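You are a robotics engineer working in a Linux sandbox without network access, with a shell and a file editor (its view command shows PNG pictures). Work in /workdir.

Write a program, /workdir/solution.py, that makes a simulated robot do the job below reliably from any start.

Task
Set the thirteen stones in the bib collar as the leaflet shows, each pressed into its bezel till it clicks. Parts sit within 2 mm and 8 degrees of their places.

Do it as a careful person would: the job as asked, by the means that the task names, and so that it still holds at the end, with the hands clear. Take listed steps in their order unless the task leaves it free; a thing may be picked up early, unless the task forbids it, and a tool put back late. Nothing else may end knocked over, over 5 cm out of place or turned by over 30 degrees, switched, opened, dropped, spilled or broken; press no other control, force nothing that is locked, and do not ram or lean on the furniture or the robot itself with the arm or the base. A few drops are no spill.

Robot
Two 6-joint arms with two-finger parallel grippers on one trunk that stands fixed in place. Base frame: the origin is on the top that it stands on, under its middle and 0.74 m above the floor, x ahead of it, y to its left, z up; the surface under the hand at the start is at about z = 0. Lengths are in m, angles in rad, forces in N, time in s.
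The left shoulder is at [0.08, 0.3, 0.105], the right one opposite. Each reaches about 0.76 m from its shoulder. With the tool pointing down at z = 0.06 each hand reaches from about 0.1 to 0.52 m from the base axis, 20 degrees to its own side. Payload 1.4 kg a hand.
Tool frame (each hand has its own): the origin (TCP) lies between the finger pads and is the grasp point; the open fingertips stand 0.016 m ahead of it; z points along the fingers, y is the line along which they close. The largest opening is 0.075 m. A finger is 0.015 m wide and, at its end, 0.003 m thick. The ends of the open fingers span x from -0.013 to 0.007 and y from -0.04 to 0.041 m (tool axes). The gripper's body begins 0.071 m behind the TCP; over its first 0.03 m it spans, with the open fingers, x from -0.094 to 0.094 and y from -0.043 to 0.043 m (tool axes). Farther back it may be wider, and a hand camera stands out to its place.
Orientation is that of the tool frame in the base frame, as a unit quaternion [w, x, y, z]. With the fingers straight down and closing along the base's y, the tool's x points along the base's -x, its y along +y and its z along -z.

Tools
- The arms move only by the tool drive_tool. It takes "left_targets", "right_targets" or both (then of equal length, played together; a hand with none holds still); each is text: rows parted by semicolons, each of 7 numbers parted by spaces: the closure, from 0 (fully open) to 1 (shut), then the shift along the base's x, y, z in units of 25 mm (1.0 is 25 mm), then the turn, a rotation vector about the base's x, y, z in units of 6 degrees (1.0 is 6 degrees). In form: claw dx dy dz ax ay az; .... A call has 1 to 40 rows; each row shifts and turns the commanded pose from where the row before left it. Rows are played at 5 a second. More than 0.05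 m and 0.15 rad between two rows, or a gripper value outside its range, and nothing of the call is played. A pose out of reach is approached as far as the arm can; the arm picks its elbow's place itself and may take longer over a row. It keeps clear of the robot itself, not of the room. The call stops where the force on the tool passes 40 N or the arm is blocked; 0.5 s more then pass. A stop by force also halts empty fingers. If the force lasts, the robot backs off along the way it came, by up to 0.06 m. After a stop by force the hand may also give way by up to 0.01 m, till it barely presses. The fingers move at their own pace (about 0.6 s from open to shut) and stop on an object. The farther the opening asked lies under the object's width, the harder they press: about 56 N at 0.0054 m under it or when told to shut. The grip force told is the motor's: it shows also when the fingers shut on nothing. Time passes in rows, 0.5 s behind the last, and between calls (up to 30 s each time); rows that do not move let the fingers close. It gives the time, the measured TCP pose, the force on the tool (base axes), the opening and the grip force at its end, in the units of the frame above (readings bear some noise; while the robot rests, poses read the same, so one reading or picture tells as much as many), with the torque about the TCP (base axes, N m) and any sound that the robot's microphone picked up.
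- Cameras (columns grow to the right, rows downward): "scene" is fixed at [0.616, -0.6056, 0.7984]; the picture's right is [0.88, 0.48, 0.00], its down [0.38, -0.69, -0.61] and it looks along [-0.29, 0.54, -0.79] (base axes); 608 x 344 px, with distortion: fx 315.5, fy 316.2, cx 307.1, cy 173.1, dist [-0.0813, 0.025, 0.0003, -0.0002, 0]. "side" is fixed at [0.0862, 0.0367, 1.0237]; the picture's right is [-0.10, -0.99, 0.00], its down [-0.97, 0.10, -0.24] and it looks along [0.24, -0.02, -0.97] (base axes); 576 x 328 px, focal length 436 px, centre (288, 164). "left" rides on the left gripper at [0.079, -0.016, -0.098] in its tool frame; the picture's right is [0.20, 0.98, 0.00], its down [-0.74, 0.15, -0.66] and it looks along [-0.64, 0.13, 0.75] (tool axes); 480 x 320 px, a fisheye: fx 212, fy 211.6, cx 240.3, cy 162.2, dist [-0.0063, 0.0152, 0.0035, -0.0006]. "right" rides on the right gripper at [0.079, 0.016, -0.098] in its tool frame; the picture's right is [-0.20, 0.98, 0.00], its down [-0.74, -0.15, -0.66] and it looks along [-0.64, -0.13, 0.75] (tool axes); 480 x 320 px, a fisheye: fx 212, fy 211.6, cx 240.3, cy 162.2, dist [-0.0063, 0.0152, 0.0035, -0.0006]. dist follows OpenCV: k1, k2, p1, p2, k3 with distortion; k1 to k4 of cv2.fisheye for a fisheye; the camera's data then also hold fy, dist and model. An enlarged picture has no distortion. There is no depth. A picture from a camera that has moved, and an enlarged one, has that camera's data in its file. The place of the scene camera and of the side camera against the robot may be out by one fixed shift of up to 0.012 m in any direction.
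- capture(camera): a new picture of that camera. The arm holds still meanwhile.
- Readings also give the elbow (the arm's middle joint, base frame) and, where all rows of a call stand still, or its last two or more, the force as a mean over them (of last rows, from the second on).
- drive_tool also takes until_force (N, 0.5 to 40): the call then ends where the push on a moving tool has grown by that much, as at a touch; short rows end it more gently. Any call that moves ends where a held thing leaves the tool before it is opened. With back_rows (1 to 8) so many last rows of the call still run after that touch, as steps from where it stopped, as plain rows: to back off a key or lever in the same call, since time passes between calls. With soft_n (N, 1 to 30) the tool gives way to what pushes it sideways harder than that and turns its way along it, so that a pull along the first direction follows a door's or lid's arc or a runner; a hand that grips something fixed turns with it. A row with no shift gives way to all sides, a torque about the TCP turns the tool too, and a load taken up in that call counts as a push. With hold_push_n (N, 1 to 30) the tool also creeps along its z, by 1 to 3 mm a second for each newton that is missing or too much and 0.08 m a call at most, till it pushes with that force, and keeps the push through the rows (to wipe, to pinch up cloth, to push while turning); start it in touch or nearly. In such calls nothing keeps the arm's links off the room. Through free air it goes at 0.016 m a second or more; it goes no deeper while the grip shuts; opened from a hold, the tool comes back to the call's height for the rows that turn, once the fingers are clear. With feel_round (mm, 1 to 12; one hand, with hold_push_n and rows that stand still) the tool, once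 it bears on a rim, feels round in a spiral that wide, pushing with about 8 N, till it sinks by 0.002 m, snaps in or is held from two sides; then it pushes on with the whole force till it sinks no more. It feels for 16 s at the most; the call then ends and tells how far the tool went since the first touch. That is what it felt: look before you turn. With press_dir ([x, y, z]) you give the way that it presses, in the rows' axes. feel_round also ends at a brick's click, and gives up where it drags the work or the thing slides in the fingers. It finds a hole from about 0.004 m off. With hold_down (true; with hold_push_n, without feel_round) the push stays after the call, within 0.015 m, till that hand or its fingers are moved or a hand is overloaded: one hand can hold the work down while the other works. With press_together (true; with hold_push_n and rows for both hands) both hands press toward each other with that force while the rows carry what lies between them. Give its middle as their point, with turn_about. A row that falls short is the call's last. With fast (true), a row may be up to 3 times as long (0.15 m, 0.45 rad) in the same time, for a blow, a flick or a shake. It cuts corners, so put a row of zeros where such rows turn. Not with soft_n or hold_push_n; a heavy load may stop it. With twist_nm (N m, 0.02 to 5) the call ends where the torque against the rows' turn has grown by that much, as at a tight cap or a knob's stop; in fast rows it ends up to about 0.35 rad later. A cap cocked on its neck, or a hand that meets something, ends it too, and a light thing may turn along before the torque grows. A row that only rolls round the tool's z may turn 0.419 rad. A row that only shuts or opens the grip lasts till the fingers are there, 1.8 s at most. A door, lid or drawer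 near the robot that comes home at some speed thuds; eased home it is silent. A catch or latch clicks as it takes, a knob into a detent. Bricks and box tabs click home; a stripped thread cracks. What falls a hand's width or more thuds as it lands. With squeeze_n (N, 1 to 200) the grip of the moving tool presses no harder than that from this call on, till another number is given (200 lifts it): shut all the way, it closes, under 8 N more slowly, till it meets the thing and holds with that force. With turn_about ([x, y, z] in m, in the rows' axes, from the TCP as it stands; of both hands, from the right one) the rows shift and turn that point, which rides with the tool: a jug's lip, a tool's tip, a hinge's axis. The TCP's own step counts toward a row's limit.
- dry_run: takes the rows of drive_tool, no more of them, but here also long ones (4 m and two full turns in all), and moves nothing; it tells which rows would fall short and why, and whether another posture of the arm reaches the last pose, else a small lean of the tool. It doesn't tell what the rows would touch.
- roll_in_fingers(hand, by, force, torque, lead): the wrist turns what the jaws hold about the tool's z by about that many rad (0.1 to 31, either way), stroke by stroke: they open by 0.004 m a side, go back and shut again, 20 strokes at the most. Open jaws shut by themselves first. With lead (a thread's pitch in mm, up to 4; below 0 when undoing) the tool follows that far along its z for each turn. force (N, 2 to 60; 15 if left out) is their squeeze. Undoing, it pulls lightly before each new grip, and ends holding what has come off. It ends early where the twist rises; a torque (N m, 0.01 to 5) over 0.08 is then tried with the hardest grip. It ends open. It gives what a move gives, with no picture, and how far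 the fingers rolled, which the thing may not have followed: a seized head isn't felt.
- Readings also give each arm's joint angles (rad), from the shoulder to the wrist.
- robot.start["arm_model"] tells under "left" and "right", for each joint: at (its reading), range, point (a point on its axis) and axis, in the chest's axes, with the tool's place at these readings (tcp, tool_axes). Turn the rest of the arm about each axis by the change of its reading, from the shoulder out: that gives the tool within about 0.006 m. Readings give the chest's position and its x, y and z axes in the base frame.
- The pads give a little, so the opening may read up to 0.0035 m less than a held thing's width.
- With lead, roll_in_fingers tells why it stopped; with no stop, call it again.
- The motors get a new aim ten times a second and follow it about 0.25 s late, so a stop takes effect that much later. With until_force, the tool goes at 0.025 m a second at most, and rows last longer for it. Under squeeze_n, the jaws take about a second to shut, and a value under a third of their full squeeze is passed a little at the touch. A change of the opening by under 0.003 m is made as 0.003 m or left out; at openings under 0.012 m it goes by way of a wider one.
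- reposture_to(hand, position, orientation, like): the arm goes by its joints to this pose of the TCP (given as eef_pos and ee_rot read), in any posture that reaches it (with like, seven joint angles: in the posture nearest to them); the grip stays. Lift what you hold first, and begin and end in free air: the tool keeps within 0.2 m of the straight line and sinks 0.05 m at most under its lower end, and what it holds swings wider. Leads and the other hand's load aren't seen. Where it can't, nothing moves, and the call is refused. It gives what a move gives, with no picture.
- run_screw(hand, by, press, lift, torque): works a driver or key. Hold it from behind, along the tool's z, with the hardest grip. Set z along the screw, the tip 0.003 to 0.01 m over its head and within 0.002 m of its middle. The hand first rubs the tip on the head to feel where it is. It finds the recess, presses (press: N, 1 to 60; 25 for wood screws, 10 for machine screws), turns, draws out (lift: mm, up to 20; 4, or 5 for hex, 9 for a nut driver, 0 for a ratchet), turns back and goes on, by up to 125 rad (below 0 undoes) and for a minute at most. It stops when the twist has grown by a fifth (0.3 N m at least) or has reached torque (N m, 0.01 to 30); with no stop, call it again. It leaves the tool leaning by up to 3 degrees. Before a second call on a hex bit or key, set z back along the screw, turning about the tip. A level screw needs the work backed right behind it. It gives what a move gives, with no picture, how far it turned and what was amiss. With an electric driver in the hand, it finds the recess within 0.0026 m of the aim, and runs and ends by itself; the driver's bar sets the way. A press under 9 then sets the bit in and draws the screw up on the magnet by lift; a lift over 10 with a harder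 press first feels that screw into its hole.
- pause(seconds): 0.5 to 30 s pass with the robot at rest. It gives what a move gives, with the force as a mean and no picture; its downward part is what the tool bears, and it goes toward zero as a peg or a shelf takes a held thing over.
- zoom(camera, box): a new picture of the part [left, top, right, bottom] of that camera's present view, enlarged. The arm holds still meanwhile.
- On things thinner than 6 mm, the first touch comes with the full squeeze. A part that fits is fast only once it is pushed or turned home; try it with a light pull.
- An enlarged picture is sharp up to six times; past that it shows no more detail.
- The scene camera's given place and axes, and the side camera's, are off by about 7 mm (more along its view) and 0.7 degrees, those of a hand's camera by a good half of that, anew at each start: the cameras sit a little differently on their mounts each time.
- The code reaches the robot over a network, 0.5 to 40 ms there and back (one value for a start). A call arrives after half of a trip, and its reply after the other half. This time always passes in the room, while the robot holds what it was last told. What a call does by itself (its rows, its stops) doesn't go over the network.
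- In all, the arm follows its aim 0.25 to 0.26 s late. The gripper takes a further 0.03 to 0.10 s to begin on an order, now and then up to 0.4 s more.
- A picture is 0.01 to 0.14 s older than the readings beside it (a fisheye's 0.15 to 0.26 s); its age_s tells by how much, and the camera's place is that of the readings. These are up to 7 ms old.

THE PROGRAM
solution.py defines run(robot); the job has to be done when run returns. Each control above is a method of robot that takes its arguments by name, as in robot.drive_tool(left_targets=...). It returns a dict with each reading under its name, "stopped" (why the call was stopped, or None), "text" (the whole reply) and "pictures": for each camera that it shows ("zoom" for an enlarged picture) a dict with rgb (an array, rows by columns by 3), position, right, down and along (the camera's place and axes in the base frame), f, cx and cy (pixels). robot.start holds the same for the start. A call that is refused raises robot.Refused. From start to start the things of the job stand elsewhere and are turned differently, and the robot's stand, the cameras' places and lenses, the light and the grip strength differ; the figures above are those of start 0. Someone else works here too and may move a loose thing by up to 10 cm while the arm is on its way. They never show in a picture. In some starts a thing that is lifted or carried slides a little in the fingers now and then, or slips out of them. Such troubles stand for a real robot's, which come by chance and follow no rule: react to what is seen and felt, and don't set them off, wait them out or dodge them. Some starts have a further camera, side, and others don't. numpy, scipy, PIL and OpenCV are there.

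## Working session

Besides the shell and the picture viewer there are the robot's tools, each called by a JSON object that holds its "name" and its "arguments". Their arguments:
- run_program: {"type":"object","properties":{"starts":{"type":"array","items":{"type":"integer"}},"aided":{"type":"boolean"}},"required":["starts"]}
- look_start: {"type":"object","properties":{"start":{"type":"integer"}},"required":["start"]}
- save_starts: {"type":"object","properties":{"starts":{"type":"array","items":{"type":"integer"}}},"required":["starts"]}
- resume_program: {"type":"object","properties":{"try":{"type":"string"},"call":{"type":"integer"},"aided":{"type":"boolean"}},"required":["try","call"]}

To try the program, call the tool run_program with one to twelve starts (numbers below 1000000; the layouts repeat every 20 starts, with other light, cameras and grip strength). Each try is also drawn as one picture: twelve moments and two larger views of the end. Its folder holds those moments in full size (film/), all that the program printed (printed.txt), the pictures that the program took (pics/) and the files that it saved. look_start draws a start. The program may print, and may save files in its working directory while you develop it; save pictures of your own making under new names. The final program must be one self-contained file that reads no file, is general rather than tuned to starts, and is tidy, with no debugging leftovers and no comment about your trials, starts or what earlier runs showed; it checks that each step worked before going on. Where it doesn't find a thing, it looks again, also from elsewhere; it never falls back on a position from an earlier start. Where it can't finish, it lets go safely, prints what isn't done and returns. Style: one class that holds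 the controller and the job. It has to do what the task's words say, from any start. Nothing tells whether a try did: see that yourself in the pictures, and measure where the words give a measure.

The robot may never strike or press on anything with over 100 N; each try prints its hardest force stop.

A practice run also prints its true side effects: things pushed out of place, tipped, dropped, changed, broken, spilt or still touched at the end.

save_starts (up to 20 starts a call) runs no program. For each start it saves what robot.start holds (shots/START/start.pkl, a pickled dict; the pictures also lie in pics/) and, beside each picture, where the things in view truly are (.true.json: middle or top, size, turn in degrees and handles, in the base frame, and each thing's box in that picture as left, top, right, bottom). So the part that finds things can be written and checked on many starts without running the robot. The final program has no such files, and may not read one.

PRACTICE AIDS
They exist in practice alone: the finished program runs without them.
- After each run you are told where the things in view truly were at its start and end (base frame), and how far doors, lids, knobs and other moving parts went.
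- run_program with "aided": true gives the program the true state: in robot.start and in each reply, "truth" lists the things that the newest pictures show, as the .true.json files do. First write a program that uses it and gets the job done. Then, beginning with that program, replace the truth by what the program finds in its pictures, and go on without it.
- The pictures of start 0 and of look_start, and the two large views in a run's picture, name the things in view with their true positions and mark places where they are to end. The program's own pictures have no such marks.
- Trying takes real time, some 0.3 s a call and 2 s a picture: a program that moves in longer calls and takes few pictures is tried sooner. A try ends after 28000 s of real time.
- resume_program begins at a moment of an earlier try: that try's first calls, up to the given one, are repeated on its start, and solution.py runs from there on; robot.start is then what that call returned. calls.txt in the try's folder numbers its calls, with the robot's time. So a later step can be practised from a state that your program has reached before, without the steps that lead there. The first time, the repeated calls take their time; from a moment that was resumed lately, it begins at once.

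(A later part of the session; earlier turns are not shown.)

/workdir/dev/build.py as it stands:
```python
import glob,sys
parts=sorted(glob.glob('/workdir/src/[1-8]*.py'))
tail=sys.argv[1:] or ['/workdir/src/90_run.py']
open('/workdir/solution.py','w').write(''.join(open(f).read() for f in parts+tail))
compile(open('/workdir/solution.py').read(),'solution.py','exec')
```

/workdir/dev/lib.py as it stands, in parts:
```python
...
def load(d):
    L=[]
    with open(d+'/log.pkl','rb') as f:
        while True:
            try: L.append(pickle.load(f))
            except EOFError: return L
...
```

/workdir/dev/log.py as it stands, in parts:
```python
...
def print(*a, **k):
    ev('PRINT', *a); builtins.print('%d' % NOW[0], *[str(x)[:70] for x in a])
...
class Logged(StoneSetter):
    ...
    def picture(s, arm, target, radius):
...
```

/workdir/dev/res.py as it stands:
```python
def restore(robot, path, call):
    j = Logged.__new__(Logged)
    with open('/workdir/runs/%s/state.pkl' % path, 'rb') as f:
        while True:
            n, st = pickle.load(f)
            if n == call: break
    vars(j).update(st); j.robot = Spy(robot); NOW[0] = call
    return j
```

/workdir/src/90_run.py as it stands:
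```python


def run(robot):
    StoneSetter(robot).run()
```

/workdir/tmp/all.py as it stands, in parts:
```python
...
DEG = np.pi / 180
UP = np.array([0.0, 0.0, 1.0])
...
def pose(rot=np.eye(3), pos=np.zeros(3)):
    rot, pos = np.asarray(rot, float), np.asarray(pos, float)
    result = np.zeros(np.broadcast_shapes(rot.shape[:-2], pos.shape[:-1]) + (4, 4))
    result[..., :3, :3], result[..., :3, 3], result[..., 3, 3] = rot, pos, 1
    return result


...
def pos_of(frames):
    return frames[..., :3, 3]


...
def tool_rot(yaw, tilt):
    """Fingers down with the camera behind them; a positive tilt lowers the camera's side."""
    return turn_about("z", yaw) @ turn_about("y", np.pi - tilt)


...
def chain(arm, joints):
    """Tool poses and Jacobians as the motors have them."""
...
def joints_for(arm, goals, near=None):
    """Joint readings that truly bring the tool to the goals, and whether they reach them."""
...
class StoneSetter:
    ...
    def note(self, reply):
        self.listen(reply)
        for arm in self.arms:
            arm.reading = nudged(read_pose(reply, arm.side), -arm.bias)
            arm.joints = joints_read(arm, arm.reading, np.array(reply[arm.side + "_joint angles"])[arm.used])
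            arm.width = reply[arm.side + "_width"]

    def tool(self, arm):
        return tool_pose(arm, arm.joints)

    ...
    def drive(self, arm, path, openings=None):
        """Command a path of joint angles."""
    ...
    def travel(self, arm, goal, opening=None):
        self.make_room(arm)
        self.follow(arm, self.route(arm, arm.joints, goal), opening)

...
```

View /workdir/runs/015_start5/film.png

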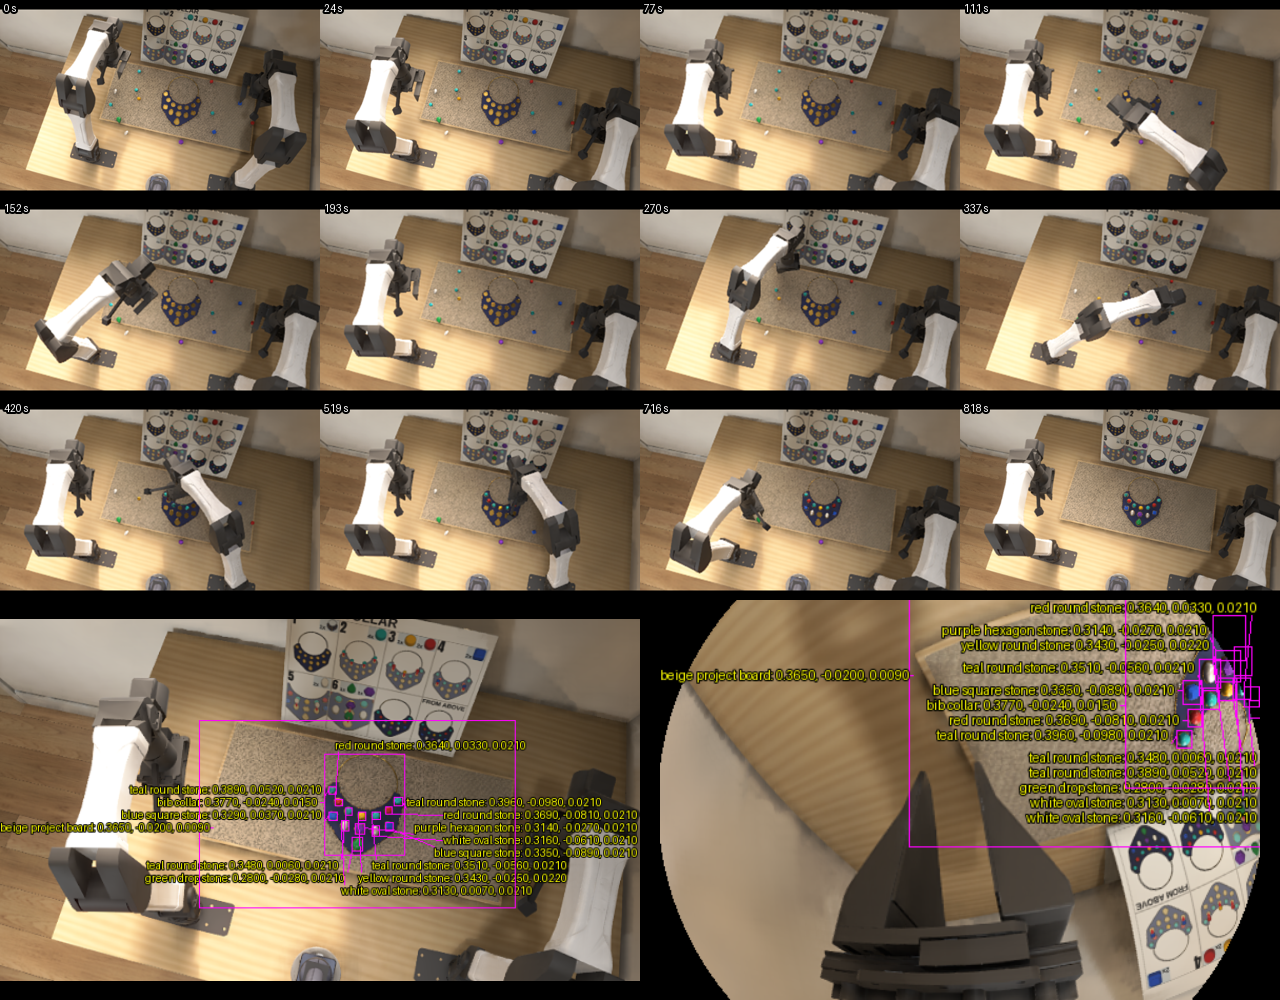

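```bash
cd /workdir; cat > tmp/v3.py <<'E'
import pickle,numpy as np
np.set_printoptions(precision=2,suppress=True,linewidth=200)
L=pickle.load(open('runs/017_start5/servo.pkl','rb'))
for k in range(0,14):
    m,M,lags,d,dq=L[k]
    print(k,m,' | '.join(str(np.degrees(l)[:5]) for l in lags),'dq',np.degrees(dq)[:5])
E
python3 tmp/v3.py; sed -n 140,200p runs/015_start5/events.txt | cut -c1-170
```

```text
0 0 [ 0.06  0.83 -0.31 -0.16  0.43] | [-0.06  0.86 -0.27  0.11  0.14] | [-0.01  1.25 -0.18  0.23  0.16] dq [ 0.12  1.31  0.35 -0.17  0.02]
1 1 [-0.23  1.38 -0.21  0.51  0.17] | [-0.21  1.14 -0.51  0.55  0.1 ] | [-0.24  1.06 -0.51  0.7   0.29] dq [ 0.    1.46  0.6   0.02 -0.15]
2 2 [-0.02  1.2  -0.22  0.15  0.29] | [-0.08  1.14 -0.52  0.4   0.21] | [-0.04  1.28 -0.57  0.09  0.36] dq [0.01 1.25 0.45 0.03 0.02]
3 0 [-0.13  1.2  -0.44  0.34  0.24] | [-0.11  1.44 -0.54  0.01  0.24] | [ 0.05  1.06 -0.61 -0.01  0.3 ] dq [ 0.16  1.03  0.48 -0.25  0.1 ]
4 1 [-0.04  1.23 -0.32  0.51  0.46] | [-0.06  1.02 -0.21  0.28  0.2 ] | [-0.02  0.92 -0.27  0.06  0.34] dq [ 0.15  1.24  0.53 -0.28  0.01]
5 2 [-0.11  0.71  0.04 -0.15  0.24] | [-0.15  1.05 -0.06  0.36  0.07] | [ 0.02  1.05 -0.05  0.2   0.26] dq [0.07 1.38 0.19 0.03 0.04]
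6 0 [ 0.05  0.68 -0.19  0.26  0.27] | [-0.13  0.83 -0.25 -0.09  0.27] | [ 0.03  0.94 -0.21  0.01  0.19] dq [0.03 1.59 0.08 0.07 0.09]
7 1 [-0.03  0.94  0.04 -0.17  0.08] | [ 0.12  0.71  0.11 -0.33  0.36] | [-0.02  0.94 -0.02  0.05  0.3 ] dq [ 0.02  1.49 -0.    0.22 -0.04]
8 2 [ 0.19  1.08 -0.05 -0.59  0.42] | [ 0.22  1.08 -0.   -0.04  0.35] | [ 0.17  0.75  0.04 -0.23  0.25] dq [-0.06  1.81  0.06  0.3  -0.09]
9 0 [ 0.15  0.52  0.01 -0.5   0.18] | [ 0.03  0.77  0.04 -0.1   0.39] | [ 0.02  0.63  0.01 -0.47  0.35] dq [0.13 1.64 0.1  0.22 0.01]
10 1 [-0.05  0.95 -0.07 -0.02  0.27] | [ 0.05  0.8  -0.1  -0.07  0.22] | [ 0.04  0.9  -0.07  0.1   0.2 ] dq [-0.09  1.16  0.08  0.21 -0.05]
11 2 [ 0.18  0.89  0.11 -0.11  0.27] | [ 0.18  0.64  0.07 -0.51  0.21] | [ 0.23  0.78  0.12 -0.03  0.22] dq [-0.12  1.75  0.1   0.22 -0.04]
12 0 [-0.01  1.38 -0.18  0.27  0.05] | [ 0.03  1.3  -0.28  0.18  0.24] | [ 0.1   1.09 -0.07 -0.31  0.24] dq [-0.01  1.39  0.    0.14 -0.  ]
13 1 [ 0.05  1.16 -0.04 -0.29  0.1 ] | [ 0.    0.54  0.14 -0.48  0.29] | [ 0.06  1.01 -0.09  0.12  0.28] dq [ 0.06  1.52  0.06  0.07 -0.02]
469 633   collar [0.85] [-0.   0.8 -0.9 -0.3  0.2 -0.2] err [-0.4  0.5 -0.6] yaw -1 truetilt 1
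471 635   collar [0.79] [ 1.4  1.2 -0.6 -0.3  0.2  0.3] err [ 0.5 -0.1 -0.6] yaw -1 truetilt 0
474 638    settle 3 [-1.3  0.6 -1.1  0.1  0.3 -0.4]
475 641 heard drive_tool snap [0.0, 0.6, 15.9] [1.6, 0.8, 0.5]
475 641   press True 1 [-0.1 -0.1 -3.5  0.4  0.1 -0.3] [0.0, 0.6, 15.9] w 14.6
477 644 ===== 9 white
484 653  inspect [185.5 181.4   6. ] tilt 0 worth [0.86] err [ 1.5 -3.6  0. ] yaw 1 truetilt 0
485 653  pick left seating tilt 0 w 16.0 level True cost 0.01 [ 40. -11. 138.  50.  88.  21.]
488 659    settle 1 [ 0.3  0.3  0.7 -0.3 -0.2  0.3]
490 662    touch 2 -0.7 [ 0.4 -1.5 -1.   0.2  0.3  0.3] [0.5, 0.1, 6.4]
495 667    settle 3 [-0.1  0.5 -0.3 -0.1 -0.1 -0.1]
497 675   picked w 14.6 sup [0.86, 0.83] off [0.3 0.  0.3]
500 679   hold [ 0.2  0.4  0.2 -0.1  0.1 -0.9] [0.8] w 14.6
501 679   collar [0.77] [-1.4 -2.7 -0.7 -0.5  0.2 -0.1] err [-0.2 -0.6 -0.3] yaw 2 truetilt 0
503 680   collar [0.76] [-0.3  0.  -0.3 -0.6  0.2 -0. ] err [-0.6 -0.3 -0.9] yaw 1 truetilt 0
507 685    settle 4 [-1.4  0.3  1.5  0.1 -0.  -0.2]
510 690   press False 3 [ 1.1  0.7 -4.3  0.5 -0.2 -0.3] [0.4, -0.1, 24.8] w 14.6
512 692   hold [-0.4 -0.2  0.3 -0.   0.2  1.3] [0.87] w 14.6
513 692   collar [0.78] [ 1.2  0.9 -0.6 -0.5  0.1  0.2] err [-0.1 -1.1 -0.9] yaw 0 truetilt 3
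515 693   collar [0.75] [-0.1  0.   0.  -0.6  0.3  0.1] err [ 0.4 -0.5 -0.7] yaw -0 truetilt 2
518 697    settle 3 [ 0.7  0.3  1.6 -0.  -0.  -0.2]
519 699 heard drive_tool snap [-1.7, 0.0, 13.3] [1.7, -0.3, 0.3]
519 699   press True 1 [ 1.8  1.7 -5.3  0.9  0.1  0.1] [-1.7, 0.0, 13.3] w 14.6
521 703 ===== 11 green
526 707    ! dry_run None ["the arm would meet the robot's body; short by"]
529 711  inspect [235.5 229.   18. ] tilt 0 worth [0.76] err [ 2.4 -2.6  0. ] yaw 2 truetilt 0
530 711  pick left seating tilt 0 w 20.5 level True cost 0.16 [  9. -13. 137.  53.  88.  58.]
533 717    settle 1 [-0.7  1.1  0.3  0.2  0.1 -0.2]
535 720    touch 2 -0.3 [ 1.  -1.  -0.6 -0.2  0.1  0.1] [-1.3, 1.1, 7.6]
540 725    settle 3 [-1.6  0.  -0.9  0.1  0.3  0.2]
542 728   picked w 19.4 sup [0.78, 0.7] off [1.2 0.  0.9]
546 739   hold [-0.3  0.6  0.3  0.   0.2 -1.6] [0.81] w 19.4
547 739   collar [0.9] [-0.9 -0.2 -1.9  0.  -0.4 -0.1] err [-1.  -0.5  0.2] yaw 1 truetilt 0
549 741   collar [0.93] [ 0.5  0.6 -2.   0.  -0.7  0.1] err [-1.  -0.5  0.5] yaw 1 truetilt 0
552 744    settle 3 [-1.   0.5 -1.4  0.2  0.1 -0.1]
555 750   press False 3 [-4.1  0.5 -6.3  0.8  0.9 -0.1] [-1.2, 2.3, 25.7] w 19.4
557 751   hold [ 0.   0.1  0.2 -0.   0.1  0.8] [0.76] w 19.4
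558 751   collar [0.95] [-0.6 -0.1 -1.8 -0.  -0.4 -0. ] err [-0.7 -0.9  0. ] yaw 0 truetilt 1
560 752   collar [0.94] [ 1.5  1.2 -1.5 -0.  -0.6  0.3] err [-1.4 -0.6 -0.2] yaw 0 truetilt 1
562 755    settle 2 [ 0.4  0.2 -0.1  0.   0.  -0.2]
563 757 heard drive_tool snap [-1.2, -1.8, 15.7] [1.3, -0.4, -0.5]
563 757   press True 1 [-1.7 -1.2 -3.5 -0.2  0.4  0.1] [-1.2, -1.8, 15.7] w 19.4
565 761 ===== 12 purple
574 778  inspect [198.8 -59.6   6. ] tilt 0 worth [0.84] err [ 0.8 -3.6  0. ] yaw -0 truetilt 0
575 778  pick right seating tilt 0 w 19.4 level True cost 0.16 [ 68.  11. 116.  55.  90. -70.]
580 787    settle 3 [-0.4  0.5 -0.4  0.1 -0.2  0.1]
582 790    touch 2 -0.4 [ 0.1 -1.1 -0.8  0.  -0.1  0.1] [0.3, 0.8, 4.3]
587 795    settle 3 [-0.2 -0.8  0.   0.  -0.1 -0.1]
589 798   picked w 18.2 sup [0.8, 0.68] off [ 0.5  0.  -0. ]
592 804   hold [ 0.6 -0.  -0.  -0.   0.1 -0. ] [0.81] w 18.2
593 804   collar [0.88] [ 0.6 -3.6 -0.2 -0.2  0.1  0.2] err [-0.5  0.1  1. ] yaw -0 truetilt 1
595 805   collar [0.84] [-0.5 -0.1 -0.1 -0.1  0.2  0.1] err [-1.2  0.   0.1] yaw -0 truetilt 1
598 809    settle 3 [ 0.6  1.2  0.5  0.3 -0.1 -0.3]
599 811 heard drive_tool snap [1.5, 1.0, 0.2] [3.2, 2.1, 18.6]
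599 811   press True 1 [-0.4  0.3 -1.   0.   0.1  0.1] [3.2, 2.1, 18.6] w 18.2
602 818 PRINT all thirteen stones clicked home
```

```bash
cd /workdir && cat > dev/d5.py <<'E'
def run(robot):
    j = restore(robot, '015_start5', 114); arm = j.arms[0]; L = []
    def rec(tag):
        raw = np.array(j.robot.last['left_joint angles'])[arm.used]; q0 = arm.joints.copy(); f = j.robot.last['left_force']
        StoneSetter.picture(j, arm, pos_of(j.tool(arm)), .01)
        L.append((tag, arm.aim.copy(), raw, q0, arm.joints.copy(), chain(arm, arm.joints)[1], f))
    P = np.array([.36, .1, .06]); R = tool_rot(np.arctan2(P[1] - .3, P[0] - .06), 0)
    j.travel(arm, joints_for(arm, pose(R, P + .02 * UP))[0], .02)
    q = joints_for(arm, pose(R, P), arm.joints)[0]; up = joints_for(arm, pose(R, P + .018 * UP), q)[0]
    for k in range(6):
        j.drive(arm, np.array([up, up, up])); j.drive(arm, up + np.outer([.25, .75, 1, 1], q - up)); rec('same')
    j.note(j.robot.pause(seconds=3)); rec('pause')
    for k in range(6):
        e = q + k * DEG * np.array([0, .1, 0, 0, 0, 0])
        j.drive(arm, np.array([up, up, up])); j.drive(arm, up + np.outer([.25, .75, 1, 1], e - up)); rec('shoulder+')
    for k in range(6):
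        e = q + k * DEG * np.array([0, 0, .15, 0, 0, 0])
        j.drive(arm, np.array([up, up, up])); j.drive(arm, up + np.outer([.25, .75, 1, 1], e - up)); rec('elbow+')
    B = DEG * np.array([.3, 1., .7, .5, .5, .5])
    for k in range(6):
        e = q + np.random.default_rng(k).normal(0, .3 * DEG, 6)
        j.drive(arm, np.array([up, up, up])); j.drive(arm, e + np.outer([2, -1.8, 1.6, -1.4, 1.2, -1, .8, -.6, 0, 0], B)); rec('ring')
    for k in range(6):
        e = q + np.random.default_rng(k).normal(0, .3 * DEG, 6)
        j.drive(arm, np.array([up, up, up])); j.drive(arm, e + np.outer([2, 2, -1.7, -1.7, 1.4, 1.4, -1.1, -1.1, .8, .8, -.6, -.6, 0, 0], B)); rec('ring2')
    pickle.dump(L, open('servo.pkl', 'wb'))
E
python3 dev/build.py dev/log.py dev/res.py dev/d5.py
```

```text
(no output)
```

{"name": "resume_program", "arguments": {"try": "015_start5", "call": 114}}

```text
start 5: the program ran to its end; ended at 294 s after 94 calls; force stops 0; side effects: none; picture: runs/018_start5/film.png
truly, at the start (base frame, m): teal round stone middle [0.382, 0.19, 0.018], turned -158.0 degrees; teal round stone middle [0.475, 0.2, 0.018], turned 126.0 degrees; teal round stone middle [0.352, -0.168, 0.018], turned -69.0 degrees; teal round stone middle [0.29, 0.285, 0.018], turned -159.0 degrees; red round stone middle [0.347, -0.35, 0.018], turned -120.0 degrees; red round stone middle [0.5, -0.14, 0.018], turned -48.0 degrees; yellow round stone middle [0.345, 0.168, 0.018], turned -11.0 degrees; purple hexagon stone middle [0.198, -0.056, 0.006], turned -44.0 degrees; green drop stone middle [0.23, 0.23, 0.018], turned 116.0 degrees; white oval stone middle [0.355, 0.282, 0.018], turned -80.0 degrees; white oval stone middle [0.184, 0.185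, 0.006], turned -116.0 degrees; blue square stone middle [0.425, -0.284, 0.018], turned 177.0 degrees; blue square stone middle [0.27, -0.188, 0.018], turned 32.0 degrees; beige project board middle [0.365, -0.02, 0.009], turned -90.0 degrees; bib collar middle [0.378, -0.02, 0.015], turned -90.0 degrees; leaflet middle [0.633, 0.001, 0.133], turned -90.0 degrees
truly, at the end (base frame, m): teal round stone middle [0.382, 0.19, 0.018], turned -158.0 degrees; teal round stone middle [0.475, 0.2, 0.018], turned 126.0 degrees; teal round stone middle [0.352, -0.168, 0.018], turned -69.0 degrees; teal round stone middle [0.29, 0.285, 0.018], turned -159.0 degrees; red round stone middle [0.347, -0.35, 0.018], turned -120.0 degrees; red round stone middle [0.5, -0.14, 0.018], turned -48.0 degrees; yellow round stone middle [0.345, 0.168, 0.018], turned -11.0 degrees; purple hexagon stone middle [0.198, -0.056, 0.006], turned -44.0 degrees; green drop stone middle [0.23, 0.23, 0.018], turned 116.0 degrees; white oval stone middle [0.355, 0.282, 0.018], turned -80.0 degrees; white oval stone middle [0.184, 0.185, 0.006], turned -116.0 degrees; blue square stone middle [0.425, -0.284, 0.018], turned 177.0 degrees; blue square stone middle [0.27, -0.188, 0.018], turned 32.0 degrees; bib collar middle [0.378, -0.02, 0.015], turned -90.0 degrees; beige project board middle [0.365, -0.02, 0.009], turned -90.0 degrees; leaflet middle [0.633, 0.001, 0.133], turned -90.0 degrees
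```

```bash
cd /workdir && cat > tmp/v4.py <<'E'
import pickle,numpy as np,sys
np.set_printoptions(precision=2,suppress=True,linewidth=200)
L=pickle.load(open(sys.argv[1]+'/servo.pkl','rb'))
for tag,aim,raw,q0,q,J,f in L:
    print('%-9s'%tag,'lag',np.degrees(aim-q)[:5],'eef-cam',np.degrees(q0-q)[:5],'raw-cam',np.degrees(raw-q)[:5],'xyz',1e3*J[:3]@(q-aim))
E
python3 tmp/v4.py runs/018_start5
```

```text
same      lag [-0.02  1.01 -0.2  -0.2  -0.18] eef-cam [ 0.01  0.11 -0.11  0.13  0.03] raw-cam [ 0.05  0.32 -0.42 -0.01 -0.06] xyz [-0.81  0.81  5.21]
same      lag [ 0.    0.82  0.34 -0.48 -0.17] eef-cam [ 0.04  0.08 -0.08  0.09  0.08] raw-cam [-0.05  0.36 -0.33  0.   -0.05] xyz [0.37 0.2  6.34]
same      lag [-0.08  0.82  0.01 -0.31 -0.19] eef-cam [ 0.02  0.08 -0.06  0.02  0.02] raw-cam [-0.01  0.37 -0.37  0.11 -0.07] xyz [-0.63  0.3   5.02]
same      lag [-0.11  0.76 -0.07 -0.1  -0.18] eef-cam [ 0.02 -0.07  0.05  0.02  0.08] raw-cam [ 0.01  0.3  -0.35  0.1  -0.05] xyz [-0.37 -0.16  4.2 ]
same      lag [-0.04  0.75  0.01 -0.28 -0.18] eef-cam [ 0.03 -0.01 -0.05  0.06  0.04] raw-cam [ 0.03  0.4  -0.37  0.15 -0.05] xyz [-0.4   0.41  4.56]
same      lag [-0.14  0.76 -0.48  0.03 -0.18] eef-cam [-0.02 -0.06  0.13 -0.13 -0.  ] raw-cam [-0.01  0.42 -0.4   0.05 -0.06] xyz [-1.64  0.47  2.59]
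pause     lag [-0.14  0.74 -0.49  0.04 -0.18] eef-cam [-0.01 -0.09  0.16 -0.15 -0.  ] raw-cam [-0.02  0.4  -0.42  0.06 -0.06] xyz [-1.67  0.47  2.45]
shoulder+ lag [-0.11  0.72 -0.12 -0.22 -0.17] eef-cam [-0.01 -0.03  0.01  0.02  0.01] raw-cam [-0.05  0.38 -0.39  0.08 -0.04] xyz [-1.08  0.23  3.85]
shoulder+ lag [-0.11  0.78 -0.41  0.1  -0.17] eef-cam [-0.02 -0.06  0.08 -0.03  0.  ] raw-cam [-0.05  0.33 -0.33  0.12 -0.05] xyz [-1.03  0.26  2.92]
shoulder+ lag [-0.13  0.91 -0.24  0.08 -0.16] eef-cam [-0.03 -0.   -0.06  0.03  0.1 ] raw-cam [-0.01  0.37 -0.45  0.1  -0.03] xyz [-0.43 -0.36  4.39]
shoulder+ lag [ 0.    0.89 -0.16  0.01 -0.16] eef-cam [ 0.03 -0.05  0.06 -0.05  0.05] raw-cam [ 0.07  0.31 -0.37  0.03 -0.04] xyz [0.13 0.32 4.62]
shoulder+ lag [-0.16  0.83 -0.25 -0.15 -0.18] eef-cam [-0.05 -0.07  0.06  0.03 -0.01] raw-cam [-0.03  0.26 -0.35  0.04 -0.05] xyz [-1.39  0.13  4.  ]
shoulder+ lag [-0.15  1.01 -0.63  0.42 -0.19] eef-cam [-0.02 -0.    0.05 -0.11 -0.01] raw-cam [-0.02  0.34 -0.44  0.04 -0.06] xyz [-0.74 -0.18  3.29]
elbow+    lag [-0.03  0.53 -0.1  -0.24 -0.06] eef-cam [ 0.03  0.04 -0.04  0.03  0.04] raw-cam [ 0.04  0.36 -0.38  0.07  0.01] xyz [-1.    0.49  2.84]
elbow+    lag [-0.04  0.5  -0.61  0.26 -0.06] eef-cam [-0.01  0.02 -0.06  0.1  -0.04] raw-cam [ 0.03  0.33 -0.34  0.06  0.01] xyz [-1.35  0.65  0.44]
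elbow+    lag [-0.1   0.56 -0.48  0.42 -0.05] eef-cam [-0.02  0.06 -0.06  0.04  0.05] raw-cam [-0.03  0.39 -0.48  0.16  0.02] xyz [-0.48 -0.47  1.2 ]
elbow+    lag [-0.11  0.53 -0.05 -0.31 -0.06] eef-cam [-0.   -0.07  0.1  -0.1   0.03] raw-cam [-0.04  0.36 -0.42  0.11  0.01] xyz [-1.33  0.04  3.08]
elbow+    lag [-0.02  0.53 -0.68  0.32 -0.05] eef-cam [ 0.04  0.02 -0.05  0.06  0.07] raw-cam [ 0.04  0.36 -0.41  0.11  0.02] xyz [-1.39  0.74  0.33]
elbow+    lag [-0.08  0.5  -0.67  0.28 -0.07] eef-cam [-0.04  0.05 -0.06  0.05 -0.03] raw-cam [-0.02  0.33 -0.31  0.07 -0.  ] xyz [-1.67  0.56  0.21]
ring      lag [-0.03  0.31 -0.35  0.06 -0.04] eef-cam [-0.   -0.05  0.03 -0.01 -0.  ] raw-cam [ 0.    0.35 -0.47  0.11 -0.04] xyz [-1.06  0.58  0.44]
ring      lag [-0.04  0.63 -0.82  0.48  0.  ] eef-cam [ 0.   -0.06  0.06 -0.    0.02] raw-cam [-0.02  0.32 -0.45  0.08 -0.03] xyz [-1.49  0.55  0.29]
ring      lag [-0.03  0.38 -0.46  0.12 -0.05] eef-cam [-0.05  0.09 -0.07  0.05 -0.08] raw-cam [-0.02  0.37 -0.32  0.07  0.05] xyz [-1.29  0.69  0.43]
ring      lag [-0.25  0.52 -0.6   0.22 -0.04] eef-cam [-0.02 -0.08  0.13 -0.06  0.02] raw-cam [ 0.01  0.31 -0.42  0.13  0.05] xyz [-2.27 -0.45  0.6 ]
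ring      lag [-0.1   0.5  -0.59  0.25 -0.01] eef-cam [-0.06 -0.01  0.05 -0.03 -0.02] raw-cam [-0.07  0.38 -0.38  0.07  0.04] xyz [-1.6   0.21  0.56]
ring      lag [-0.2   0.3  -0.43 -0.02 -0.14] eef-cam [-0.06 -0.02 -0.03  0.08 -0.03] raw-cam [-0.01  0.35 -0.46  0.05 -0.01] xyz [-2.19  0.32  0.07]
ring2     lag [-0.05  0.25 -0.62  0.4   0.04] eef-cam [ 0.    0.02 -0.05  0.11  0.04] raw-cam [-0.02  0.29 -0.34  0.1  -0.07] xyz [-1.25  0.22 -1.09]
ring2     lag [-0.01  0.38 -0.75  0.2  -0.05] eef-cam [ 0.03  0.06 -0.05  0.04  0.03] raw-cam [ 0.01  0.36 -0.43  0.09  0.04] xyz [-2.12  1.38 -0.72]
ring2     lag [-0.06  0.01 -0.64  0.2   0.02] eef-cam [-0.04 -0.06  0.05 -0.02 -0.01] raw-cam [-0.05  0.29 -0.44  0.15  0.  ] xyz [-2.2   0.81 -2.47]
ring2     lag [-0.21  0.57 -0.74  0.3  -0.11] eef-cam [-0.04 -0.04 -0.04  0.06 -0.05] raw-cam [ 0.04  0.36 -0.45  0.09  0.09] xyz [-2.25  0.16  0.32]
ring2     lag [-0.15  0.32 -0.39  0.38 -0.03] eef-cam [-0.01  0.01  0.02  0.    0.  ] raw-cam [-0.    0.32 -0.41  0.09  0.01] xyz [-0.64 -0.84  0.18]
ring2     lag [ 0.11 -0.15  0.12  0.01  0.05] eef-cam [ 0.03 -0.   -0.01  0.06  0.08] raw-cam [ 0.02  0.25 -0.42  0.07  0.07] xyz [ 0.82  0.32 -0.39]
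```

```bash
cd /workdir && cat > dev/d5.py <<'E'
def run(robot):
    j = restore(robot, '015_start5', 114); arm = j.arms[0]; L = []
    def rec(tag):
        raw = np.array(j.robot.last['left_joint angles'])[arm.used]; q0 = arm.joints.copy(); f = j.robot.last['left_force']
        L.append((tag, arm.aim.copy(), raw, q0, arm.joints.copy(), chain(arm, arm.joints)[1], f))
    P = np.array([.36, .1, .06]); R = tool_rot(np.arctan2(P[1] - .3, P[0] - .06), 0)
    j.travel(arm, joints_for(arm, pose(R, P + .02 * UP))[0], .02)
    q = joints_for(arm, pose(R, P), arm.joints)[0]; j.drive(arm, np.array([q, q])); rec('start')
    for k in range(4): j.drive(arm, np.array([q, q])); rec('zero')
    for i, st in ((2, .2), (3, .2), (0, .1), (1, .3)):
        for s in [1, 2, 3, 4, 5, 6, 5, 4, 3, 2, 1, 0, -1, -2, -3, 0]:
            e = q + s * st * DEG * np.eye(6)[i]; j.drive(arm, np.array([e, e])); rec('j%d %.1f' % (i, s * st))
    pickle.dump((q, L), open('servo.pkl', 'wb'))
E
python3 dev/build.py dev/log.py dev/res.py dev/d5.py
cat > tmp/v4.py <<'E'
import pickle,numpy as np,sys
np.set_printoptions(precision=2,suppress=True,linewidth=200)
Q,L=pickle.load(open(sys.argv[1]+'/servo.pkl','rb'))
off=np.mean([raw-q for tag,aim,raw,q0,q,J,f in L],0)
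for tag,aim,raw,q0,q,J,f in L:
    print('%-8s'%tag,np.degrees(raw-off-Q)[:4],f)
E
```

```text
(no output)
```

{"name": "resume_program", "arguments": {"try": "015_start5", "call": 114}}

```text
start 5: the program ran to its end; ended at 259 s after 71 calls; force stops 0; side effects: none; picture: runs/019_start5/film.png
truly, at the start (base frame, m): teal round stone middle [0.382, 0.19, 0.018], turned -158.0 degrees; teal round stone middle [0.475, 0.2, 0.018], turned 126.0 degrees; teal round stone middle [0.352, -0.168, 0.018], turned -69.0 degrees; teal round stone middle [0.29, 0.285, 0.018], turned -159.0 degrees; red round stone middle [0.347, -0.35, 0.018], turned -120.0 degrees; red round stone middle [0.5, -0.14, 0.018], turned -48.0 degrees; yellow round stone middle [0.345, 0.168, 0.018], turned -11.0 degrees; purple hexagon stone middle [0.198, -0.056, 0.006], turned -44.0 degrees; green drop stone middle [0.23, 0.23, 0.018], turned 116.0 degrees; white oval stone middle [0.355, 0.282, 0.018], turned -80.0 degrees; white oval stone middle [0.184, 0.185, 0.006], turned -116.0 degrees; blue square stone middle [0.425, -0.284, 0.018], turned 177.0 degrees; blue square stone middle [0.27, -0.188, 0.018], turned 32.0 degrees; beige project board middle [0.365, -0.02, 0.009], turned -90.0 degrees; bib collar middle [0.378, -0.02, 0.015], turned -90.0 degrees; leaflet middle [0.633, 0.001, 0.133], turned -90.0 degrees
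truly, at the end (base frame, m): teal round stone middle [0.382, 0.19, 0.018], turned -158.0 degrees; teal round stone middle [0.475, 0.2, 0.018], turned 126.0 degrees; teal round stone middle [0.352, -0.168, 0.018], turned -69.0 degrees; teal round stone middle [0.29, 0.285, 0.018], turned -159.0 degrees; red round stone middle [0.347, -0.35, 0.018], turned -120.0 degrees; red round stone middle [0.5, -0.14, 0.018], turned -48.0 degrees; yellow round stone middle [0.345, 0.168, 0.018], turned -11.0 degrees; purple hexagon stone middle [0.198, -0.056, 0.006], turned -44.0 degrees; green drop stone middle [0.23, 0.23, 0.018], turned 116.0 degrees; white oval stone middle [0.355, 0.282, 0.018], turned -80.0 degrees; white oval stone middle [0.184, 0.185, 0.006], turned -116.0 degrees; blue square stone middle [0.425, -0.284, 0.018], turned 177.0 degrees; blue square stone middle [0.27, -0.188, 0.018], turned 32.0 degrees; bib collar middle [0.378, -0.02, 0.015], turned -90.0 degrees; beige project board middle [0.365, -0.02, 0.009], turned -90.0 degrees; leaflet middle [0.633, 0.001, 0.133], turned -90.0 degrees
```

```bash
cd /workdir && python3 tmp/v4.py runs/019_start5
```

```text
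start    [ 0.07 -1.05  0.73 -0.07] [0.1, -0.3, 1.0]
zero     [ 0.07 -1.05  0.73 -0.07] [-0.3, -1.4, 1.3]
zero     [ 0.07 -1.05  0.73 -0.07] [0.2, 0.6, 0.2]
zero     [ 0.07 -1.05  0.73 -0.07] [0.7, 0.2, 0.5]
zero     [ 0.07 -1.05  0.73 -0.19] [0.1, 0.3, 0.8]
j2 0.2   [ 0.07 -1.05  0.9  -0.3 ] [-0.1, 0.7, 0.6]
j2 0.4   [ 0.07 -1.05  1.24 -0.36] [-1.6, 1.4, 0.5]
j2 0.6   [-0.04 -0.82  1.24 -0.19] [-0.8, 1.7, 0.8]
j2 0.8   [-0.04 -0.82  1.24 -0.3 ] [-0.6, 0.3, 1.3]
j2 1.0   [-0.04 -0.82  1.3  -0.3 ] [0.9, -0.5, 0.4]
j2 1.2   [ 0.07 -0.82  1.82 -0.36] [-1.0, 0.8, 0.1]
j2 1.0   [ 0.07 -0.71  1.82 -0.36] [-3.9, 3.2, -1.5]
j2 0.8   [ 0.07 -0.54  1.3  -0.07] [-3.4, 2.8, -1.1]
j2 0.6   [ 0.07 -0.54  1.3  -0.19] [-3.0, 2.5, -0.9]
j2 0.4   [ 0.07 -0.54  1.01 -0.07] [-1.8, 0.8, -0.7]
j2 0.2   [ 0.13 -0.54  0.61 -0.01] [1.6, -1.6, -0.1]
j2 0.0   [ 0.07 -0.42  0.5   0.1 ] [-2.9, 2.4, -0.2]
j2 -0.2  [-0.04 -0.54  0.5  -0.07] [0.1, 0.4, -0.8]
j2 -0.4  [-0.04 -0.42  0.21 -0.01] [-2.0, 2.1, -1.9]
j2 -0.6  [ 0.07 -0.54 -0.07 -0.01] [1.4, -0.3, 0.3]
j2 0.0   [ 0.07 -0.42  0.21 -0.01] [-0.3, 0.5, 0.3]
j3 0.2   [ 0.07 -0.42  0.21 -0.01] [0.0, -0.8, 0.0]
j3 0.4   [-0.04 -0.42  0.21  0.33] [0.2, -0.4, 0.2]
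j3 0.6   [ 0.07 -0.42  0.21  0.33] [1.4, -1.1, 1.2]
j3 0.8   [ 0.07 -0.42  0.21  0.5 ] [0.0, 0.8, -0.4]
j3 1.0   [ 0.07 -0.42  0.33  0.73] [-0.2, -0.2, 0.5]
j3 1.2   [-0.04 -0.42  0.44  0.73] [2.0, -1.4, 0.2]
j3 1.0   [-0.04 -0.42  0.44  0.73] [1.2, -1.2, 0.2]
j3 0.8   [ 0.07 -0.42  0.44  0.62] [0.5, 0.3, 0.5]
j3 0.6   [ 0.07 -0.42  0.44  0.73] [-2.5, 0.6, -0.7]
j3 0.4   [ 0.07 -0.42  0.44  0.73] [-3.1, 1.4, -0.5]
j3 0.2   [-0.04 -0.42  0.44  0.39] [-1.8, 1.1, 0.3]
j3 0.0   [ 0.07 -0.42  0.44  0.1 ] [-1.5, -0.2, 0.1]
j3 -0.2  [ 0.07 -0.42  0.44  0.1 ] [-2.2, 1.3, -1.5]
j3 -0.4  [-0.04 -0.42  0.44 -0.19] [-2.4, 0.4, 0.4]
j3 -0.6  [-0.04 -0.42  0.44 -0.19] [-1.7, 0.8, 0.3]
j3 0.0   [-0.04 -0.42  0.44 -0.3 ] [1.2, -0.3, 0.4]
j0 0.1   [-0.04 -0.42  0.44 -0.3 ] [1.9, -2.1, 0.9]
j0 0.2   [ 0.07 -0.42  0.44 -0.3 ] [1.6, -1.2, 0.4]
j0 0.3   [ 0.24 -0.42  0.44 -0.07] [1.9, 0.0, 0.5]
j0 0.4   [ 0.36 -0.42  0.44 -0.07] [0.4, 0.0, 0.4]
j0 0.5   [ 0.36 -0.42  0.44 -0.07] [0.2, 0.3, 0.4]
j0 0.6   [ 0.53 -0.42  0.44 -0.19] [1.4, -0.9, 1.5]
j0 0.5   [ 0.47 -0.42  0.44 -0.19] [2.7, -1.0, 0.8]
j0 0.4   [ 0.47 -0.42  0.44 -0.19] [2.1, -0.5, 0.1]
j0 0.3   [ 0.36 -0.42  0.44 -0.19] [2.1, -1.4, 1.5]
j0 0.2   [ 0.36 -0.42  0.44 -0.19] [1.0, -0.8, 0.9]
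j0 0.1   [ 0.24 -0.42  0.5  -0.19] [2.3, -1.6, 1.0]
j0 0.0   [ 0.24 -0.42  0.5  -0.19] [2.0, -0.8, 1.3]
j0 -0.1  [ 0.07 -0.42  0.5  -0.3 ] [1.3, -0.6, 1.2]
j0 -0.2  [ 0.07 -0.42  0.5  -0.19] [-0.7, -0.5, 0.0]
j0 -0.3  [-0.04 -0.42  0.5  -0.19] [-0.5, -0.6, -0.4]
j0 0.0   [ 0.13 -0.42  0.5  -0.19] [-0.1, -0.5, 0.3]
j1 0.3   [ 0.07 -0.37  0.21  0.1 ] [2.2, -1.4, 0.3]
j1 0.6   [ 0.07 -0.14  0.21 -0.01] [-3.0, 1.3, -0.4]
j1 0.9   [ 0.07 -0.14  0.33 -0.07] [-1.5, -0.2, 0.3]
j1 1.2   [0.24 0.55 0.44 0.1 ] [1.9, -0.8, 0.5]
j1 1.5   [0.07 0.84 0.44 0.21] [-4.3, 2.1, -0.9]
j1 1.8   [ 0.07  0.95  0.44 -0.07] [-1.0, 0.7, 1.1]
j1 1.5   [0.07 0.95 0.33 0.21] [-3.1, 2.0, -0.4]
j1 1.2   [0.07 0.84 0.33 0.21] [-2.9, 1.8, 0.0]
j1 0.9   [ 0.13  0.84  0.33 -0.19] [1.1, -1.2, 0.6]
j1 0.6   [ 0.13  0.84  0.33 -0.01] [-0.4, 0.4, -1.6]
j1 0.3   [0.13 0.84 0.21 0.1 ] [0.4, -0.1, -1.8]
j1 0.0   [ 0.13  0.26  0.44 -0.36] [3.0, -2.5, -0.5]
j1 -0.3  [ 0.13  0.26  0.44 -0.19] [2.3, -0.7, 0.2]
j1 -0.6  [ 0.13 -0.14  0.33 -0.07] [2.7, -1.6, -0.3]
j1 -0.9  [ 0.13 -0.14  0.33  0.1 ] [-0.2, -0.6, -1.3]
j1 0.0   [ 0.13 -0.14  0.44  0.1 ] [-2.0, 0.6, -0.3]
```

```bash
cd /workdir
grep -v "settle\|touch" runs/015_start1/events.txt | cut -c1-150 | sed -n 1,95p
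```

```text
64 130 calibrated [(7, np.float64(1.0)), (7, np.float64(1.0))]
70 136    ! dry_run None ['the arm would meet the other arm; short by 0.']
113 188 survey [('wh', 1.8), ('te', 1.9), ('wh', 1.9), ('gr', 1.9), ('wh', 1.2), ('te', 1.9), ('te', 1.8), ('ye', 1.9), ('wh', 1.2), ('wh', 1.2), ('pu
113 188 ===== 3 teal
121 196  inspect [264.5 253.4  18. ] tilt 0 worth [0.82] err [-10.5   1.4   0. ] yaw 0 truetilt 0
122 196  pick left seating tilt 0 w 15.5 level True cost 0.00 [ 12.   2. 124.  53.  89.  -2.]
133 212   picked w 14.4 sup [0.82, 0.73] off [-0.   0.   0.4]
136 215   hold [ 0.4  0.3  0.4  0.1 -0.  -0. ] [0.87] w 14.4
137 215   collar [0.95] [-1.9  1.1 -0.5 -0.1  0.1 -0.1] err [-2.  -0.1 -0.2] yaw 0 truetilt 0
139 216   collar [0.94] [-0.5 -0.2 -0.9 -0.3  0.5 -0. ] err [-2.   0.1  1.5] yaw 0 truetilt 0
144 224 heard drive_tool snap [-2.8, 2.0, 15.9] [1.8, 0.6, 1.3]
144 224   press True 1 [-1.3  2.2 -1.   0.2 -0.2 -0.4] [-2.8, 2.0, 15.9] w 14.4
146 227 ===== 2 teal
153 234  inspect [444.1 180.3  18. ] tilt 0 worth [0.86] err [-9.9  2.3  0. ] yaw 0 truetilt 0
154 234  pick left seating tilt 0 w 15.5 level True cost 0.03 [ 21.  41.  69.  69.  89. -38.]
167 252   picked w 14.8 sup [0.83, 0.71] off [ 0.3  0.  -0.2]
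170 256   hold [-1.4  0.2  0.5 -0.1 -0.  -0. ] [0.93] w 14.8
171 256   collar [0.88] [-0.4  0.   0.5 -0.2  0.   1. ] err [-0.2 -0.5 -0.3] yaw 0 truetilt 1
173 258   collar [0.84] [-0.3  0.1  0.1 -0.2  0.2  0. ] err [-1.  -0.1 -0.3] yaw 0 truetilt 1
178 265 heard drive_tool snap [3.9, -2.3, 17.3] [0.7, -0.7, -0.1]
178 265   press True 1 [-0.3  0.7 -2.5  0.2 -0.5  0.1] [3.9, -2.3, 17.3] w 14.8
180 268 ===== 1 teal
187 275  inspect [435.3 141.3  18. ] tilt 0 worth [0.84] err [-9.7  1.3  0. ] yaw 0 truetilt 0
188 275  pick left seating tilt 0 w 15.5 level True cost 0.04 [18. 42. 69. 69. 89. 44.]
202 294    ! drive_tool stopped in row 2 (left hand): the held thing left the tool; the commanded pose is now the measured one []
202 294   picked w 0.0 sup [0.8, 0.76] off [0.2 0.  1.3]
202 294 PRINT trying again: stopped in row 2 (left hand): the held thing left the tool; the commanded pose is now the measured one
212 305  inspect [432.3 146.4  18. ] tilt 0 worth [0.84] err [-9.7  1.4  0. ] yaw 0 truetilt 0
213 305  pick left seating tilt 0 w 15.5 level True cost 0.03 [ 25.  42.  69.  69.  89. -35.]
226 323   picked w 14.8 sup [0.81, 0.73] off [-0.1  0.   1.6]
229 329   hold [-0.   0.1  0.2 -0.1 -0.2  0. ] [0.8] w 14.8
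230 329   collar [0.86] [ 1.5 -0.8 -0.4 -0.  -0.1  0.1] err [-1.   0.1  0.5] yaw 0 truetilt 1
232 330   collar [0.82] [-0.1  0.4 -0.7  0.1 -0.1  0.1] err [-1.4  0.1 -0.3] yaw 0 truetilt 1
237 337 heard drive_tool snap [0.1, -1.3, 16.3] [0.4, -0.8, -0.4]
237 337   press True 1 [-1.   0.8 -2.1 -0.1  0.4 -0.1] [0.1, -1.3, 16.3] w 14.8
239 341 ===== 0 teal
247 355  inspect [ 373.2 -240.    18. ] tilt 0 worth [0.81] err [-10.8  -2.    0. ] yaw 0 truetilt 0
248 355  pick right seating tilt 0 w 15.5 level True cost 0.00 [10. 26. 94. 61. 88. -5.]
260 372   picked w 14.4 sup [0.8, 0.79] off [-1.5  0.  -1.2]
263 375   hold [ 1.4 -0.2  0.  -0.   0.1 -0. ] [0.82] w 14.4
264 375   collar [0.94] [-0.3 -1.1 -0.3 -0.2 -0.   0.2] err [-1.4  0.4 -0.3] yaw 0 truetilt 1
266 376   collar [0.89] [-0.5 -0.1 -0.6 -0.4 -0.1  0. ] err [-0.9  0.4 -0. ] yaw 0 truetilt 1
273 386   press False 3 [-0.6 -0.2 -3.5 -0.3  0.2  0.3] [-0.7, -0.3, 28.2] w 14.4
275 388   hold [-0.5  0.1  0.4 -0.1  0.  -0. ] [0.85] w 14.4
276 388   collar [0.9] [-0.7 -0.7  0.3 -0.4 -0.1 -0.7] err [-0.9  1.4 -0.8] yaw 0 truetilt 1
278 389   collar [0.91] [ 1.6 -0.9  0.5 -0.2 -0.1 -0.3] err [-0.4  1.6 -0.5] yaw 0 truetilt 0
284 398   press False 3 [ 0.2  1.3 -4.8 -0.1  0.2  0.3] [-0.5, 0.6, 27.6] w 14.4
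285 400 heard drive_tool snap [1.1, 1.0, 0.2] [2.3, 1.4, 0.7]
288 403   collar [0.93] [ 0.6 -0.5  0.2 -0.3 -0.1  0.5] 
292 410   press False 3 [-0.   0.8 -4.8 -0.2  0.1  0.1] [0.5, 0.2, 28.3] w 0.0
303 421  inspect [383.1 -96.8  27.6] tilt 27 worth [0.69, 0.67] err [-10.9  -1.8   6.6] yaw 0 truetilt 0
304 421  pick right deep tilt 10 w 15.5 level False cost 0.97 [ 31.  29.  87.  56.  84. -17.]
313 434   picked w 14.8 sup [0.61, 0.67] off [-0.1  0.  -0.5]
315 437 heard drive_tool pop [-1.8, -0.6, -0.8] [-1.1, -0.1, 2.3]
315 437  put right [ 325.2 -164.1   29.3] tool 38 stone 1
329 453  inspect [ 356.2 -147.9   18. ] tilt 0 worth [0.54, 0.5] err [ -1.8   0.1 -12. ] yaw 0 truetilt 3
329 453 PRINT trying again: what looked like a teal stone has not its shape
339 466  inspect [ 300.4 -110.5   27.7] tilt 29 worth [0.61, 0.68, 0.62, 0.66] err [-10.6  -1.5   1.7] yaw 0 truetilt 3
340 466  pick right deep tilt 0 w 15.5 level False cost 0.88 [ 38.  22.  98.  61.  88. -12.]
350 480 heard drive_tool pop [0.4, -0.7, -1.1] [0.4, 0.0, 0.3]
351 481   picked w 14.8 sup [0.73, 0.61] off [0.8 0.  0.4]
353 484  put right [ 327. -198.   31.] tool 30 stone 1
364 495  inspect [ 335.5 -194.2   18. ] tilt 0 worth [0.81] err [-10.5  -2.2   0. ] yaw 0 truetilt 0
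365 495  pick right seating tilt 0 w 15.5 level True cost 0.00 [ 19.  21. 101.  59.  88.   6.]
377 512   picked w 14.8 sup [0.77, 0.77] off [-1.   0.  -0.9]
380 514   hold [-0.6 -0.1  0.3 -0.   0.  -0. ] [0.85] w 14.8
381 514   collar failed [0.09, 0.13]
381 514 PRINT trying again: the bezels do not show as expected
385 522  put right [ 329.6 -196.5   33.5] tool 0 stone 0
397 533  inspect [ 332.4 -197.5   18. ] tilt 0 worth [0.81] err [-10.6  -2.5   0. ] yaw 0 truetilt 0
398 533  pick right deep tilt 0 w 15.5 level True cost 0.00 [ 18.  21. 103.  58.  88.   5.]
410 551   picked w 14.8 sup [0.77, 0.79] off [1.8 0.  0.4]
412 552  put right [ 332.5 -194.9   31. ] tool 0 stone 0
424 564  inspect [ 333.8 -195.7   18. ] tilt 0 worth [0.81] err [-10.2  -2.7   0. ] yaw 0 truetilt 0
425 564  pick right deep tilt 0 w 15.5 level True cost 0.00 [ 20.  21. 102.  58.  88.  -4.]
438 583   picked w 14.4 sup [0.78, 0.79] off [0.6 0.  0.2]
440 584  put right [ 331.5 -195.4   30.8] tool 0 stone 0
452 596  inspect [ 333.  -196.6   18. ] tilt 0 worth [0.81] err [-11.   -1.6   0. ] yaw 0 truetilt 0
453 596  pick right deep tilt 0 w 15.5 level True cost 0.00 [ 20.  21. 103.  58.  88.  -6.]
467 616   picked w 14.4 sup [0.78, 0.77] off [0.2 0.  1.2]
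469 617  put right [ 331.1 -195.7   31.8] tool 0 stone 0
481 628  inspect [ 332.4 -196.7   18. ] tilt 0 worth [0.81] err [-10.6  -1.7   0. ] yaw 0 truetilt 0
482 628  pick right deep tilt 0 w 15.5 level True cost 0.00 [ 20.  20. 103.  58.  88.  -6.]
496 648   picked w 14.8 sup [0.78, 0.79] off [-0.8  0.   1.3]
498 650  put right [ 330.2 -196.2   31.9] tool 0 stone 0
510 661  inspect [ 333.3 -196.8   18. ] tilt 0 worth [0.81] err [-10.7  -1.8   0. ] yaw 0 truetilt 0
511 661  pick right deep tilt 0 w 15.5 level True cost 0.00 [ 20.  21. 103.  58.  88.  -6.]
524 680   picked w 14.8 sup [0.79, 0.74] off [3.3 0.  1.7]
526 682  put right [ 333.8 -194.1   32.3] tool 0 stone 0
538 693  inspect [ 334.7 -198.2   18. ] tilt 0 worth [0.81] err [-10.3  -1.2   0. ] yaw 0 truetilt 0
539 693  pick right deep tilt 0 w 15.5 level True cost 0.00 [ 20.  21. 102.  58.  88.  -6.]
553 713   picked w 14.8 sup [0.79, 0.75] off [-0.7  0.  -0.7]
555 714  put right [ 330.4 -196.1   29.9] tool 0 stone 0
567 726  inspect [ 335.8 -197.7   18. ] tilt 0 worth [0.81] err [-10.2  -2.7   0. ] yaw 0 truetilt 0
568 726  pick right deep tilt 0 w 15.5 level True cost 0.00 [ 18.  21. 102.  58.  88.   6.]
```

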